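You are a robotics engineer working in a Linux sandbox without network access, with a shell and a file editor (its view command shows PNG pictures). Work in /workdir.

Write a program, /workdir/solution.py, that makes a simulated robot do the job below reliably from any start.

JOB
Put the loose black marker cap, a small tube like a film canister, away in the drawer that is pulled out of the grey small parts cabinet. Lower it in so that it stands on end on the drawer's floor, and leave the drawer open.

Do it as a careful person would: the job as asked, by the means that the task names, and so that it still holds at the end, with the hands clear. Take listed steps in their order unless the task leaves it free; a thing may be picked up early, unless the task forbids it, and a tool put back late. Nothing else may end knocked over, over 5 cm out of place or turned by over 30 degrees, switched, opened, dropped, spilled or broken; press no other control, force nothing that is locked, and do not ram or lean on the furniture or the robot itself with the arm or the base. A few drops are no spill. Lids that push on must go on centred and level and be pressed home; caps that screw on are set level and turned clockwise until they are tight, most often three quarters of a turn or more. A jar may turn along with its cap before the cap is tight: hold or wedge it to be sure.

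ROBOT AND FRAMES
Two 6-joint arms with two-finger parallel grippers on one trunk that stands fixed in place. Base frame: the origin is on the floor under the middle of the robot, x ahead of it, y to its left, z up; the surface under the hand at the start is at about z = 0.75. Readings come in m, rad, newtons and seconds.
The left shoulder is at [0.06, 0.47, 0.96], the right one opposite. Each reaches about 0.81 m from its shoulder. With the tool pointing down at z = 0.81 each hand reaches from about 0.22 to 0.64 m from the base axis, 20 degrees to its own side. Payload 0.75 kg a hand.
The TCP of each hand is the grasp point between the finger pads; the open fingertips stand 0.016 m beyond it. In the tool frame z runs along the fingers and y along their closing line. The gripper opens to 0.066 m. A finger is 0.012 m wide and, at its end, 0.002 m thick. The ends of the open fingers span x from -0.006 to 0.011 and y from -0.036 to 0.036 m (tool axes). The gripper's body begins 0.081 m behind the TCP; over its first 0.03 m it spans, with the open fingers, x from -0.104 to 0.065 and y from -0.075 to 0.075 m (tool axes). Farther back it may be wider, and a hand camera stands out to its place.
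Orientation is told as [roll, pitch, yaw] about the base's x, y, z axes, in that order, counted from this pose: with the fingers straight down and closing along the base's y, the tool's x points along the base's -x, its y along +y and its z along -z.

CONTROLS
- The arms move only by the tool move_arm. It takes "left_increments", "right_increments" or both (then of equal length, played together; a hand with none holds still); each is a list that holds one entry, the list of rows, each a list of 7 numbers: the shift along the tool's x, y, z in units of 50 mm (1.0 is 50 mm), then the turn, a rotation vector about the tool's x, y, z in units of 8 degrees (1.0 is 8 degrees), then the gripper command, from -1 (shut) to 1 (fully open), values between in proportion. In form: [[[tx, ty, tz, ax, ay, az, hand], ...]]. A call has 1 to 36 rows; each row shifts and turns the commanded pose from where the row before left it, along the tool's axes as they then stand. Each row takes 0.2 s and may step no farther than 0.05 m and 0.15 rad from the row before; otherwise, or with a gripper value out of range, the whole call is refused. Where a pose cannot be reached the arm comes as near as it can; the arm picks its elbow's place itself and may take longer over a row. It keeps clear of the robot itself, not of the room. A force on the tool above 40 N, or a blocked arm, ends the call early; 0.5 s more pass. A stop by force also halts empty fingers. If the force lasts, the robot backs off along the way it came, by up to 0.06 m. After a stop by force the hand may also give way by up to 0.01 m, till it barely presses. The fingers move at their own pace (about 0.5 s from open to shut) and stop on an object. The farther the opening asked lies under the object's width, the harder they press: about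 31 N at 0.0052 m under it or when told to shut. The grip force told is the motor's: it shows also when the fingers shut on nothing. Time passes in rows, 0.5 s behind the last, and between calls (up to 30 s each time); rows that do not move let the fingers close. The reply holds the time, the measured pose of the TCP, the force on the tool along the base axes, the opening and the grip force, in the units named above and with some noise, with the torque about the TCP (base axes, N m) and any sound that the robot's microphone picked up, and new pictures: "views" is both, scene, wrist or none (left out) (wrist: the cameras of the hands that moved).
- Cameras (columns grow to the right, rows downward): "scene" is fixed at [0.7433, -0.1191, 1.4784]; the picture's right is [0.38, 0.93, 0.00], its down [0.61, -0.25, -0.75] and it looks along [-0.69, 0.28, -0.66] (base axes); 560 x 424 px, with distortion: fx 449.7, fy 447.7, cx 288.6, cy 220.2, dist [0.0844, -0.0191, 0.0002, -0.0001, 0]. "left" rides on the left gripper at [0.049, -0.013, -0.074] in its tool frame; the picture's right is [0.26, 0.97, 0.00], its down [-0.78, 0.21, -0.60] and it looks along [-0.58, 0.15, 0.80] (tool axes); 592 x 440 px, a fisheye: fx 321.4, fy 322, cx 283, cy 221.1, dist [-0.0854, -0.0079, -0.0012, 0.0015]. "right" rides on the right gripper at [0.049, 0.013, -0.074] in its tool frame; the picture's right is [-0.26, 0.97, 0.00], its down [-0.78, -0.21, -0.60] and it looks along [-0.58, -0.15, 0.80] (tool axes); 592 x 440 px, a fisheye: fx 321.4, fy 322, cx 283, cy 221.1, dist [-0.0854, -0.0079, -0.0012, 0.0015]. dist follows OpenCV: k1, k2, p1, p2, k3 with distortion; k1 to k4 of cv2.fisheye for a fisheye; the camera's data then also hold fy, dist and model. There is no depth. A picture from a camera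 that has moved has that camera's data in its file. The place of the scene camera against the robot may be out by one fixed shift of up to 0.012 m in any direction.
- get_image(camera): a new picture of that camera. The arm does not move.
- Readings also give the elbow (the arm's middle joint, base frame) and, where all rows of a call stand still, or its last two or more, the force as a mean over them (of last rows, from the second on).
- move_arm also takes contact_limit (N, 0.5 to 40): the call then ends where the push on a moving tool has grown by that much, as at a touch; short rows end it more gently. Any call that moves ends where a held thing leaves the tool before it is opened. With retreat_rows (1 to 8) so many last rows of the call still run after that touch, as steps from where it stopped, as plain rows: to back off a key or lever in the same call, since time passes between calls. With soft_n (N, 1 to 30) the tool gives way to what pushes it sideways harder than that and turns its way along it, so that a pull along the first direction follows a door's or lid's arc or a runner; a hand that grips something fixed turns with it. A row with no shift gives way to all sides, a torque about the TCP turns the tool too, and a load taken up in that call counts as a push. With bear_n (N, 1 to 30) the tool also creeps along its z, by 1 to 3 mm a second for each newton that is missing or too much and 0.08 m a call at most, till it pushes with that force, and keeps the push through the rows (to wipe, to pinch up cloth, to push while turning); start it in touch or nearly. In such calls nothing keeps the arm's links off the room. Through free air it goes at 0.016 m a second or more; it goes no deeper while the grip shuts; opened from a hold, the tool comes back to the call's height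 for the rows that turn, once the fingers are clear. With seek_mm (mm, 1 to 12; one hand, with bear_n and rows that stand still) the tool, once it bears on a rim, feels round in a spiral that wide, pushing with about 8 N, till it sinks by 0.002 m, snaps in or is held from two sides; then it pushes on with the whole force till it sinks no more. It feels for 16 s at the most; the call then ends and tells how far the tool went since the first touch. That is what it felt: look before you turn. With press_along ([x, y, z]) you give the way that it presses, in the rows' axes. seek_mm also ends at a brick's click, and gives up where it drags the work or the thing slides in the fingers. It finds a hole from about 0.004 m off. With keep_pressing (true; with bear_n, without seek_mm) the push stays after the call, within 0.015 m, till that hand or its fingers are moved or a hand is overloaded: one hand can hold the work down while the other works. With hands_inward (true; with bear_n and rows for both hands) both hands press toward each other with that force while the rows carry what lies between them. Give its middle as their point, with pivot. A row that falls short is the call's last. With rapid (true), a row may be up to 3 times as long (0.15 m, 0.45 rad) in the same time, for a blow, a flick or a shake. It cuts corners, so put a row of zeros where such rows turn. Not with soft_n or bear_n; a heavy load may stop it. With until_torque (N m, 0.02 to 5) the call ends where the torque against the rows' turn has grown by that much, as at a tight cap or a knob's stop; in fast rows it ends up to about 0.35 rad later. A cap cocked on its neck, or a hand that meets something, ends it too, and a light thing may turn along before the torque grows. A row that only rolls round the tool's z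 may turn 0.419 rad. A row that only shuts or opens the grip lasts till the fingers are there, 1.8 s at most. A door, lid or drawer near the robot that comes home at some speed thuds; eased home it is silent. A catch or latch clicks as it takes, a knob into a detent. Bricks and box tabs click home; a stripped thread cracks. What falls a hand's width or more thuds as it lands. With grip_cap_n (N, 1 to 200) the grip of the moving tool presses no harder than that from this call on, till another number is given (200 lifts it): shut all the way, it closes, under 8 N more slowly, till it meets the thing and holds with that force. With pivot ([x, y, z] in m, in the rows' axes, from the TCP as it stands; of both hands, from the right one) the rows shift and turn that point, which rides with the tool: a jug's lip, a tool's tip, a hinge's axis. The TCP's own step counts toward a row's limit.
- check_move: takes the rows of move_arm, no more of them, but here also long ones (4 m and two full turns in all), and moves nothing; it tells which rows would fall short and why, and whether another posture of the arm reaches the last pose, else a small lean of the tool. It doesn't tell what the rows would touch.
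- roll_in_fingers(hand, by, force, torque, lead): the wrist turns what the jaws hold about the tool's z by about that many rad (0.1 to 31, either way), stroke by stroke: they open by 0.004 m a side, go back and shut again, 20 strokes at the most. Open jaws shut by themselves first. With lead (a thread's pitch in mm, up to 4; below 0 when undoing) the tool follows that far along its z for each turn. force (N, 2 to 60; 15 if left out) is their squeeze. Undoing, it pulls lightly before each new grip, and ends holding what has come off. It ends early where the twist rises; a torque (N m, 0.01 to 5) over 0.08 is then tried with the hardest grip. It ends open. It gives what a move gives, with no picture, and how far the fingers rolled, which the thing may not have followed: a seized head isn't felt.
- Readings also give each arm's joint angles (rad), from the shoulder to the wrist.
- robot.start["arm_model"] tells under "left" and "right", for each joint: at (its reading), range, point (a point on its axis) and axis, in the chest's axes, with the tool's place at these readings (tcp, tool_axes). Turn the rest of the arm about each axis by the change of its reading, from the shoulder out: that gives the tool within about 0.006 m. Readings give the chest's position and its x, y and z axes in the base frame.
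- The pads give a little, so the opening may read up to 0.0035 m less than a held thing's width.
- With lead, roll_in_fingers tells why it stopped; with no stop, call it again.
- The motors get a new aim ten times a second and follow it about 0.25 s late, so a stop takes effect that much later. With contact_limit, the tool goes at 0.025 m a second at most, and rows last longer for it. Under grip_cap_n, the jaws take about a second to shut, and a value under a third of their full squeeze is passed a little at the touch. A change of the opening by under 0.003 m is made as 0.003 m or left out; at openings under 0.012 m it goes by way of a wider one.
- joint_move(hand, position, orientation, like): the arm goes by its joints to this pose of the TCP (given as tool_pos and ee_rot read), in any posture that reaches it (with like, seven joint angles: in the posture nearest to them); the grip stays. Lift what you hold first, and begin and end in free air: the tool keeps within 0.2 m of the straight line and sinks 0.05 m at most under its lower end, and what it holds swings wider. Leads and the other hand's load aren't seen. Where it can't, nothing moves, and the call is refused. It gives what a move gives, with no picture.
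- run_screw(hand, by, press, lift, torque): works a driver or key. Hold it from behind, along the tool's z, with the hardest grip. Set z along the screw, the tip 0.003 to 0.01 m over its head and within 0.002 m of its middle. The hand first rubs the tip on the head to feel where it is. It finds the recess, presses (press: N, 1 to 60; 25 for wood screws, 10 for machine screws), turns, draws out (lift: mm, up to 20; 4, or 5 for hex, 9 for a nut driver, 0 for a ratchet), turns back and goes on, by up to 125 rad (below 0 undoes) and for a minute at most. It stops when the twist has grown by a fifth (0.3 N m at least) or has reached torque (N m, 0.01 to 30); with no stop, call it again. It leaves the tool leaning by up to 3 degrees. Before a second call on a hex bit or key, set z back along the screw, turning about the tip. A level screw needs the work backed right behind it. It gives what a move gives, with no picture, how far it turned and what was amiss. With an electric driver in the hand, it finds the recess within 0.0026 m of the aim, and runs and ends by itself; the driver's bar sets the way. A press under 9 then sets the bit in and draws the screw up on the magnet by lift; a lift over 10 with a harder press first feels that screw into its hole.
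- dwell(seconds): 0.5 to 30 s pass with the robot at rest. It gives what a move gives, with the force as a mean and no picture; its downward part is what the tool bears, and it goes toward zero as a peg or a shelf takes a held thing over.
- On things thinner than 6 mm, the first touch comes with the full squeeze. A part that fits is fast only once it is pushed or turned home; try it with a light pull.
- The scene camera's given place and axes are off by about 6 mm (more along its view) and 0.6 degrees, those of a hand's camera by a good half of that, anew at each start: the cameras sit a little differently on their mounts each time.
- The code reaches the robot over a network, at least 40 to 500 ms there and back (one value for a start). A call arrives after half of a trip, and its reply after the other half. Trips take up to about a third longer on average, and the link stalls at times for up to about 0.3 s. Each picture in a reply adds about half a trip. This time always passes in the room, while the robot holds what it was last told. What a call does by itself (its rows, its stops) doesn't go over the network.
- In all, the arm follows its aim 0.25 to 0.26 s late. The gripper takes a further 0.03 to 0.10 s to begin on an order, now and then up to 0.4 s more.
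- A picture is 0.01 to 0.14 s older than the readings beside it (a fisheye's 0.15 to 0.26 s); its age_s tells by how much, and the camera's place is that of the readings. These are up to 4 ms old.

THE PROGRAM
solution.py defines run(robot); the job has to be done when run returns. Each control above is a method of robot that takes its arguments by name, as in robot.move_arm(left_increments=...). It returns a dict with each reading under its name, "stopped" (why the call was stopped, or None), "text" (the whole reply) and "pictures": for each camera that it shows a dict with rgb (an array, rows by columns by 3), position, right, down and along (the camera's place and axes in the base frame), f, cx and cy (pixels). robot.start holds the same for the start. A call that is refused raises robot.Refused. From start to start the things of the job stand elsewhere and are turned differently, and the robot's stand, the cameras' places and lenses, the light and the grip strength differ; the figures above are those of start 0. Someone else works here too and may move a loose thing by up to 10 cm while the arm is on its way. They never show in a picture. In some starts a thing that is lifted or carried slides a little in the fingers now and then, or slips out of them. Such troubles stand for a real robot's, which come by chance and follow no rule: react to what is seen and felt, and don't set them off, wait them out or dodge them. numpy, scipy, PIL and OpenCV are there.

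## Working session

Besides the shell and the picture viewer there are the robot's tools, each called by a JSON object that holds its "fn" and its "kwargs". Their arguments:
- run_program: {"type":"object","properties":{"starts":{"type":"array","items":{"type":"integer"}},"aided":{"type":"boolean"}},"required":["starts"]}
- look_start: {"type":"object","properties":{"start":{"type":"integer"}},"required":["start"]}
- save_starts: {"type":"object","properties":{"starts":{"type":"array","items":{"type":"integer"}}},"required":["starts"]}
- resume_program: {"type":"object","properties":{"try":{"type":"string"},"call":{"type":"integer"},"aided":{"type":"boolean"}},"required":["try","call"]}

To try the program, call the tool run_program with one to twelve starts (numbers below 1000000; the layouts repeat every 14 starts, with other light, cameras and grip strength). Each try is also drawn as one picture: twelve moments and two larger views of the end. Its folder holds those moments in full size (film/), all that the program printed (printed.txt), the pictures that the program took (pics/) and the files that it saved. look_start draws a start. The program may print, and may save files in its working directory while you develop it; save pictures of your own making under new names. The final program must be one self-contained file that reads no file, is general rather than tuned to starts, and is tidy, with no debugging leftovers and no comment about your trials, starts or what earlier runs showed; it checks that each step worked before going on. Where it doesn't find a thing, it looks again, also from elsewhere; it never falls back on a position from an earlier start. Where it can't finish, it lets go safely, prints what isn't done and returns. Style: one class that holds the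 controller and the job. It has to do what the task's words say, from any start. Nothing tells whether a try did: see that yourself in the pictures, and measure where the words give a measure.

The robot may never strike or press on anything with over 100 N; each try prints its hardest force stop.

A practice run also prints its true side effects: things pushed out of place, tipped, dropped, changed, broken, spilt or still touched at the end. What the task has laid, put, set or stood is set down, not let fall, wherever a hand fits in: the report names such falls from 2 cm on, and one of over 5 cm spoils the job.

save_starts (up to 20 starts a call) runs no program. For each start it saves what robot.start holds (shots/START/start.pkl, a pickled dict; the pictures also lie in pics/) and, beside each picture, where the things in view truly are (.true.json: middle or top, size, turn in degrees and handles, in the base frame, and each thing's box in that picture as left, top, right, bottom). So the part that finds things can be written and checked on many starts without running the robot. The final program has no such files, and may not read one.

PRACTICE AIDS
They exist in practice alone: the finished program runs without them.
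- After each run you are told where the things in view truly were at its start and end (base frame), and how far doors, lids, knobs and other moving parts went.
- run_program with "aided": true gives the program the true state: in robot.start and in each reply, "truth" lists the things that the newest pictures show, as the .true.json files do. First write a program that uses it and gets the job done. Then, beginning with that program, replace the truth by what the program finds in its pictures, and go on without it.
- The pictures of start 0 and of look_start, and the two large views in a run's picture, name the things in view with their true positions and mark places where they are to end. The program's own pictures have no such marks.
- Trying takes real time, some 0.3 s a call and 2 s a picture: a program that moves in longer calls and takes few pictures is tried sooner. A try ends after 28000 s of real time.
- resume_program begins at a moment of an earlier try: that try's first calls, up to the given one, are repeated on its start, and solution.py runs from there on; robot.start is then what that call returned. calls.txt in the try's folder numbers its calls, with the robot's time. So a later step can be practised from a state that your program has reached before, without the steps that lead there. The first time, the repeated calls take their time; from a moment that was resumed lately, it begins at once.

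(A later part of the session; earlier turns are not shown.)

{"fn": "run_program", "kwargs": {"starts": [25,26,27,28,29,30,31,32,33,34]}}

```text
start 25: the program ran to its end; ended at 147 s after 81 calls; force stops 0; side effects: none; picture: runs/009_start25/film.png
truly, at the start (base frame, m): marker cap middle [0.503, -0.11, 0.773], turned 90.0 degrees; upper right parts drawer middle [0.504, 0.126, 0.865], slid to 0.13 (shut 0.0, open 0.14)
truly, at the end (base frame, m): marker cap middle [0.466, 0.124, 0.868], turned 179.0 degrees; upper right parts drawer middle [0.505, 0.126, 0.865], slid to 0.1288 (shut 0.0, open 0.14); dark red crate middle [0.52, -0.53, 0.86], turned 90.0 degrees; blue crate middle [0.553, 0.56, 0.852], turned 90.0 degrees; white thermo-hygrometer middle [0.683, 0.265, 0.96], turned 132.0 degrees; upper left parts drawer middle [0.634, 0.274, 0.865], slid to 0.0 (shut 0.0, open 0.14)
truly, parts that move: upper right parts drawer slides from 0 (shut) to 140 (open) mm: 130 at the start, 128.8 to 130 on the way, 128.8 at the end; upper left parts drawer slides from 0 (shut) to 140 (open) mm: 0 at the start, 0 to 0 on the way, 0 at the end; lower left parts drawer slides from 0 (shut) to 140 (open) mm: 0 at the start, 0 to 0 on the way, 0 at the end; lower right parts drawer slides from 0 (shut) to 140 (open) mm: 0 at the start, 0 to 0 on the way, 0 at the end
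The cap stands in the open drawer.

start 26: the program ran to its end; ended at 282 s after 136 calls; force stops 0; side effects: none; picture: runs/009_start26/film.png
truly, at the start (base frame, m): marker cap middle [0.433, -0.11, 0.773], turned 90.0 degrees; upper right parts drawer middle [0.434, 0.126, 0.865], slid to 0.13 (shut 0.0, open 0.14); white thermo-hygrometer middle [0.613, 0.265, 0.96], turned 132.0 degrees; upper left parts drawer middle [0.564, 0.274, 0.865], slid to 0.0 (shut 0.0, open 0.14); grey small parts cabinet middle [0.573, 0.2, 0.837], turned 90.0 degrees; lower left parts drawer middle [0.564, 0.274, 0.78], slid to 0.0 (shut 0.0, open 0.14)
truly, at the end (base frame, m): marker cap middle [0.397, 0.126, 0.868], turned 147.0 degrees; upper right parts drawer middle [0.435, 0.126, 0.865], slid to 0.1295 (shut 0.0, open 0.14); blue crate middle [0.483, 0.56, 0.852], turned 90.0 degrees; white thermo-hygrometer middle [0.613, 0.265, 0.96], turned 132.0 degrees; upper left parts drawer middle [0.564, 0.274, 0.865], slid to 0.0 (shut 0.0, open 0.14); dark red crate middle [0.62, -0.53, 0.86], turned 90.0 degrees; lower left parts drawer middle [0.564, 0.274, 0.78], slid to 0.0 (shut 0.0, open 0.14); grey small parts cabinet middle [0.573, 0.2, 0.837], turned 90.0 degrees
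truly, parts that move: upper right parts drawer slides from 0 (shut) to 140 (open) mm: 130 at the start, 129.5 to 130 on the way, 129.5 at the end; upper left parts drawer slides from 0 (shut) to 140 (open) mm: 0 at the start, 0 to 0 on the way, 0 at the end; lower left parts drawer slides from 0 (shut) to 140 (open) mm: 0 at the start, 0 to 0 on the way, 0 at the end; lower right parts drawer slides from 0 (shut) to 140 (open) mm: 0 at the start, 0 to 0 on the way, 0 at the end
The cap stands in the open drawer.

start 27: the program ran to its end; ended at 148 s after 82 calls; force stops 0; side effects: none; picture: runs/009_start27/film.png
truly, at the start (base frame, m): marker cap middle [0.39, -0.11, 0.773], turned 90.0 degrees; upper right parts drawer middle [0.391, 0.126, 0.865], slid to 0.13 (shut 0.0, open 0.14); white thermo-hygrometer middle [0.57, 0.265, 0.96], turned 132.0 degrees; upper left parts drawer middle [0.521, 0.274, 0.865], slid to 0.0 (shut 0.0, open 0.14); grey small parts cabinet middle [0.53, 0.2, 0.837], turned 90.0 degrees; lower right parts drawer middle [0.521, 0.126, 0.78], slid to 0.0 (shut 0.0, open 0.14); lower left parts drawer middle [0.521, 0.274, 0.78], slid to 0.0 (shut 0.0, open 0.14)
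truly, at the end (base frame, m): marker cap middle [0.364, 0.12, 0.868], turned 88.0 degrees; upper right parts drawer middle [0.391, 0.126, 0.865], slid to 0.1299 (shut 0.0, open 0.14); white thermo-hygrometer middle [0.57, 0.265, 0.96], turned 132.0 degrees; blue crate middle [0.44, 0.56, 0.852], turned 90.0 degrees; upper left parts drawer middle [0.521, 0.274, 0.865], slid to 0.0 (shut 0.0, open 0.14); dark red crate middle [0.57, -0.53, 0.86], turned 90.0 degrees; grey small parts cabinet middle [0.53, 0.2, 0.837], turned 90.0 degrees; lower left parts drawer middle [0.521, 0.274, 0.78], slid to 0.0 (shut 0.0, open 0.14)
truly, parts that move: upper right parts drawer slides from 0 (shut) to 140 (open) mm: 130 at the start, 129.9 to 130.3 on the way, 129.9 at the end; upper left parts drawer slides from 0 (shut) to 140 (open) mm: 0 at the start, 0 to 0 on the way, 0 at the end; lower right parts drawer slides from 0 (shut) to 140 (open) mm: 0 at the start, 0 to 0 on the way, 0 at the end; lower left parts drawer slides from 0 (shut) to 140 (open) mm: 0 at the start, 0 to 0 on the way, 0 at the end
The cap stands in the open drawer.

start 28: the program ran to its end; ended at 95 s after 48 calls; force stops 0; side effects: none; picture: runs/009_start28/film.png
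truly, at the start (base frame, m): marker cap middle [0.37, -0.059, 0.773], turned 90.0 degrees; upper right parts drawer middle [0.371, 0.177, 0.865], slid to 0.13 (shut 0.0, open 0.14); white thermo-hygrometer middle [0.55, 0.316, 0.96], turned 132.0 degrees; upper left parts drawer middle [0.501, 0.325, 0.865], slid to 0.0 (shut 0.0, open 0.14); grey small parts cabinet middle [0.51, 0.251, 0.837], turned 90.0 degrees; lower left parts drawer middle [0.501, 0.325, 0.78], slid to 0.0 (shut 0.0, open 0.14)
truly, at the end (base frame, m): marker cap middle [0.341, 0.178, 0.868], turned 147.0 degrees; upper right parts drawer middle [0.372, 0.177, 0.865], slid to 0.1298 (shut 0.0, open 0.14); white thermo-hygrometer middle [0.55, 0.316, 0.96], turned 132.0 degrees; upper left parts drawer middle [0.501, 0.325, 0.865], slid to 0.0 (shut 0.0, open 0.14); blue crate middle [0.42, 0.611, 0.852], turned 90.0 degrees; dark red crate middle [0.52, -0.53, 0.86], turned 90.0 degrees; grey small parts cabinet middle [0.51, 0.251, 0.837], turned 90.0 degrees; lower left parts drawer middle [0.501, 0.325, 0.78], slid to 0.0 (shut 0.0, open 0.14); lower right parts drawer middle [0.501, 0.177, 0.78], slid to 0.0 (shut 0.0, open 0.14)
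truly, parts that move: upper right parts drawer slides from 0 (shut) to 140 (open) mm: 130 at the start, 129.8 to 130 on the way, 129.8 at the end; upper left parts drawer slides from 0 (shut) to 140 (open) mm: 0 at the start, 0 to 0 on the way, 0 at the end; lower left parts drawer slides from 0 (shut) to 140 (open) mm: 0 at the start, 0 to 0 on the way, 0 at the end; lower right parts drawer slides from 0 (shut) to 140 (open) mm: 0 at the start, 0 to 0 on the way, 0 at the end
The cap stands in the open drawer.

start 29: the program ran to its end; ended at 176 s after 91 calls; force stops 0; side effects: none; picture: runs/009_start29/film.png
truly, at the start (base frame, m): marker cap middle [0.469, -0.06, 0.773], turned 90.0 degrees; upper right parts drawer middle [0.47, 0.176, 0.865], slid to 0.13 (shut 0.0, open 0.14); white thermo-hygrometer middle [0.649, 0.315, 0.96], turned 132.0 degrees; upper left parts drawer middle [0.6, 0.324, 0.865], slid to 0.0 (shut 0.0, open 0.14); grey small parts cabinet middle [0.609, 0.25, 0.837], turned 90.0 degrees
truly, at the end (base frame, m): marker cap middle [0.433, 0.177, 0.868], turned 175.0 degrees; upper right parts drawer middle [0.471, 0.176, 0.865], slid to 0.1294 (shut 0.0, open 0.14); dark red crate middle [0.57, -0.48, 0.86], turned 90.0 degrees; white thermo-hygrometer middle [0.649, 0.315, 0.96], turned 132.0 degrees; upper left parts drawer middle [0.6, 0.324, 0.865], slid to 0.0 (shut 0.0, open 0.14); blue crate middle [0.519, 0.61, 0.852], turned 90.0 degrees
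truly, parts that move: upper right parts drawer slides from 0 (shut) to 140 (open) mm: 130 at the start, 129.4 to 130.1 on the way, 129.4 at the end; upper left parts drawer slides from 0 (shut) to 140 (open) mm: 0 at the start, 0 to 0 on the way, 0 at the end; lower left parts drawer slides from 0 (shut) to 140 (open) mm: 0 at the start, 0 to 0 on the way, 0 at the end; lower right parts drawer slides from 0 (shut) to 140 (open) mm: 0 at the start, 0 to 0 on the way, 0 at the end
The cap stands in the open drawer.

start 30: the program ran to its end; ended at 85 s after 51 calls; force stops 0; side effects: none; picture: runs/009_start30/film.png
truly, at the start (base frame, m): marker cap middle [0.37, -0.04, 0.773], turned 90.0 degrees; upper right parts drawer middle [0.371, 0.196, 0.865], slid to 0.13 (shut 0.0, open 0.14); white thermo-hygrometer middle [0.55, 0.335, 0.96], turned 132.0 degrees; upper left parts drawer middle [0.501, 0.344, 0.865], slid to 0.0 (shut 0.0, open 0.14); grey small parts cabinet middle [0.51, 0.27, 0.837], turned 90.0 degrees; lower right parts drawer middle [0.501, 0.196, 0.78], slid to 0.0 (shut 0.0, open 0.14)
truly, at the end (base frame, m): marker cap middle [0.342, 0.196, 0.868], turned 145.0 degrees; upper right parts drawer middle [0.372, 0.196, 0.865], slid to 0.1292 (shut 0.0, open 0.14); white thermo-hygrometer middle [0.55, 0.335, 0.96], turned 132.0 degrees; upper left parts drawer middle [0.501, 0.344, 0.865], slid to 0.0 (shut 0.0, open 0.14); dark red crate middle [0.52, -0.53, 0.86], turned 90.0 degrees; blue crate middle [0.42, 0.63, 0.852], turned 90.0 degrees; grey small parts cabinet middle [0.51, 0.27, 0.837], turned 90.0 degrees; lower left parts drawer middle [0.501, 0.344, 0.78], slid to 0.0 (shut 0.0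, open 0.14); lower right parts drawer middle [0.501, 0.196, 0.78], slid to 0.0 (shut 0.0, open 0.14)
truly, parts that move: upper right parts drawer slides from 0 (shut) to 140 (open) mm: 130 at the start, 129.2 to 130 on the way, 129.2 at the end; upper left parts drawer slides from 0 (shut) to 140 (open) mm: 0 at the start, 0 to 0 on the way, 0 at the end; lower right parts drawer slides from 0 (shut) to 140 (open) mm: 0 at the start, 0 to 0 on the way, 0 at the end; lower left parts drawer slides from 0 (shut) to 140 (open) mm: 0 at the start, 0 to 0 on the way, 0 at the end
The cap stands in the open drawer.

start 31: the program ran to its end; ended at 164 s after 85 calls; force stops 0; side effects: none; picture: runs/009_start31/film.png
truly, at the start (base frame, m): marker cap middle [0.42, -0.202, 0.773], turned 90.0 degrees; upper right parts drawer middle [0.421, 0.034, 0.865], slid to 0.13 (shut 0.0, open 0.14); white thermo-hygrometer middle [0.6, 0.173, 0.96], turned 132.0 degrees; upper left parts drawer middle [0.551, 0.182, 0.865], slid to 0.0 (shut 0.0, open 0.14); grey small parts cabinet middle [0.56, 0.108, 0.837], turned 90.0 degrees; lower left parts drawer middle [0.551, 0.182, 0.78], slid to 0.0 (shut 0.0, open 0.14)
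truly, at the end (base frame, m): marker cap middle [0.392, 0.035, 0.868], turned 111.0 degrees; upper right parts drawer middle [0.421, 0.034, 0.865], slid to 0.1299 (shut 0.0, open 0.14); blue crate middle [0.47, 0.468, 0.852], turned 90.0 degrees; dark red crate middle [0.57, -0.53, 0.86], turned 90.0 degrees; white thermo-hygrometer middle [0.6, 0.173, 0.96], turned 132.0 degrees; upper left parts drawer middle [0.551, 0.182, 0.865], slid to 0.0 (shut 0.0, open 0.14)
truly, parts that move: upper right parts drawer slides from 0 (shut) to 140 (open) mm: 130 at the start, 129.9 to 130.4 on the way, 129.9 at the end; upper left parts drawer slides from 0 (shut) to 140 (open) mm: 0 at the start, 0 to 0 on the way, 0 at the end; lower left parts drawer slides from 0 (shut) to 140 (open) mm: 0 at the start, 0 to 0 on the way, 0 at the end; lower right parts drawer slides from 0 (shut) to 140 (open) mm: 0 at the start, 0 to 0 on the way, 0 at the end
The cap stands in the open drawer.

start 32: the program ran to its end; ended at 149 s after 89 calls; force stops 0; side effects: none; picture: runs/009_start32/film.png
truly, at the start (base frame, m): marker cap middle [0.553, -0.06, 0.773], turned 90.0 degrees; upper right parts drawer middle [0.554, 0.176, 0.865], slid to 0.13 (shut 0.0, open 0.14)
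truly, at the end (base frame, m): marker cap middle [0.528, 0.176, 0.868], turned 142.0 degrees; upper right parts drawer middle [0.555, 0.176, 0.865], slid to 0.1289 (shut 0.0, open 0.14); dark red crate middle [0.52, -0.48, 0.86], turned 90.0 degrees
truly, parts that move: upper right parts drawer slides from 0 (shut) to 140 (open) mm: 130 at the start, 128.9 to 130.6 on the way, 128.9 at the end; upper left parts drawer slides from 0 (shut) to 140 (open) mm: 0 at the start, 0 to 0 on the way, 0 at the end; lower left parts drawer slides from 0 (shut) to 140 (open) mm: 0 at the start, 0 to 0 on the way, 0 at the end; lower right parts drawer slides from 0 (shut) to 140 (open) mm: 0 at the start, 0 to 0 on the way, 0 at the end
The cap stands in the open drawer.

start 33: the program ran to its end; ended at 101 s after 53 calls; force stops 0; side effects: none; picture: runs/009_start33/film.png
truly, at the start (base frame, m): marker cap middle [0.37, -0.233, 0.773], turned 90.0 degrees; upper right parts drawer middle [0.371, 0.003, 0.865], slid to 0.13 (shut 0.0, open 0.14); white thermo-hygrometer middle [0.55, 0.142, 0.96], turned 132.0 degrees; upper left parts drawer middle [0.501, 0.151, 0.865], slid to 0.0 (shut 0.0, open 0.14); grey small parts cabinet middle [0.51, 0.077, 0.837], turned 90.0 degrees; lower right parts drawer middle [0.501, 0.003, 0.78], slid to 0.0 (shut 0.0, open 0.14); lower left parts drawer middle [0.501, 0.151, 0.78], slid to 0.0 (shut 0.0, open 0.14); dark red crate middle [0.52, -0.58, 0.86], turned 90.0 degrees
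truly, at the end (base frame, m): marker cap middle [0.344, -0.011, 0.868], turned 131.0 degrees; upper right parts drawer middle [0.371, 0.003, 0.865], slid to 0.1304 (shut 0.0, open 0.14); blue crate middle [0.42, 0.437, 0.852], turned 90.0 degrees; dark red crate middle [0.52, -0.58, 0.86], turned 90.0 degrees; white thermo-hygrometer middle [0.55, 0.142, 0.96], turned 132.0 degrees; upper left parts drawer middle [0.501, 0.151, 0.865], slid to 0.0 (shut 0.0, open 0.14)
truly, parts that move: upper right parts drawer slides from 0 (shut) to 140 (open) mm: 130 at the start, 130 to 130.5 on the way, 130.4 at the end; upper left parts drawer slides from 0 (shut) to 140 (open) mm: 0 at the start, 0 to 0 on the way, 0 at the end; lower right parts drawer slides from 0 (shut) to 140 (open) mm: 0 at the start, 0 to 0 on the way, 0 at the end; lower left parts drawer slides from 0 (shut) to 140 (open) mm: 0 at the start, 0 to 0 on the way, 0 at the end
The cap stands in the open drawer.

start 34: the program ran to its end; ended at 113 s after 53 calls; force stops 0; side effects: none; picture: runs/009_start34/film.png
truly, at the start (base frame, m): marker cap middle [0.341, -0.16, 0.773], turned 90.0 degrees; upper right parts drawer middle [0.342, 0.076, 0.865], slid to 0.13 (shut 0.0, open 0.14); white thermo-hygrometer middle [0.521, 0.215, 0.96], turned 132.0 degrees; upper left parts drawer middle [0.472, 0.224, 0.865], slid to 0.0 (shut 0.0, open 0.14); grey small parts cabinet middle [0.481, 0.15, 0.837], turned 90.0 degrees; lower right parts drawer middle [0.472, 0.076, 0.78], slid to 0.0 (shut 0.0, open 0.14); lower left parts drawer middle [0.472, 0.224, 0.78], slid to 0.0 (shut 0.0, open 0.14)
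truly, at the end (base frame, m): marker cap middle [0.314, 0.074, 0.868], turned 125.0 degrees; upper right parts drawer middle [0.343, 0.076, 0.865], slid to 0.1297 (shut 0.0, open 0.14); blue crate middle [0.391, 0.51, 0.852], turned 90.0 degrees; white thermo-hygrometer middle [0.521, 0.215, 0.96], turned 132.0 degrees; upper left parts drawer middle [0.472, 0.224, 0.865], slid to 0.0 (shut 0.0, open 0.14); dark red crate middle [0.57, -0.58, 0.86], turned 90.0 degrees; lower left parts drawer middle [0.472, 0.224, 0.78], slid to 0.0 (shut 0.0, open 0.14); grey small parts cabinet middle [0.481, 0.15, 0.837], turned 90.0 degrees
truly, parts that move: upper right parts drawer slides from 0 (shut) to 140 (open) mm: 130 at the start, 129.7 to 130 on the way, 129.7 at the end; upper left parts drawer slides from 0 (shut) to 140 (open) mm: 0 at the start, 0 to 0 on the way, 0 at the end; lower right parts drawer slides from 0 (shut) to 140 (open) mm: 0 at the start, 0 to 0 on the way, 0 at the end; lower left parts drawer slides from 0 (shut) to 140 (open) mm: 0 at the start, 0 to 0 on the way, 0 at the end
The cap stands in the open drawer.
```

```bash
cd /workdir; wc -l my/*.py; ls runs
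```

```text
   20 my/boxfit.py
    3 my/build.py
   41 my/cam.py
    3 my/core.py
   71 my/dev.py
    9 my/ed.py
   82 my/fitdims.py
   14 my/fric.py
   25 my/kin.py
   18 my/montage.py
  267 my/p1_geom.py
  308 my/p2_vision.py
  152 my/p3_motion.py
  215 my/p4_plan.py
  288 my/p5_job.py
   27 my/replay.py
   18 my/t_cab.py
   36 my/t_fing.py
    9 my/t_held.py
   13 my/t_held2.py
   10 my/t_m.py
   25 my/t_plan.py
   15 my/t_room.py
   16 my/t_spots.py
   23 my/t_top.py
   21 my/t_tw.py
   12 my/t_x.py
   13 my/track.py
   29 my/tri.py
   12 my/truths.py
 1795 total
002_start10
003_start0
004_start0
004_start14
004_start5
005_start0
006_start1
006_start2
006_start3
006_start4
006_start5
006_start6
006_start7
007_start10
007_start11
007_start12
007_start13
007_start15
007_start16
007_start8
007_start9
008_start17
008_start18
008_start19
008_start20
008_start21
008_start22
008_start23
008_start24
009_start25
009_start26
009_start27
009_start28
009_start29
009_start30
009_start31
009_start32
009_start33
009_start34
```

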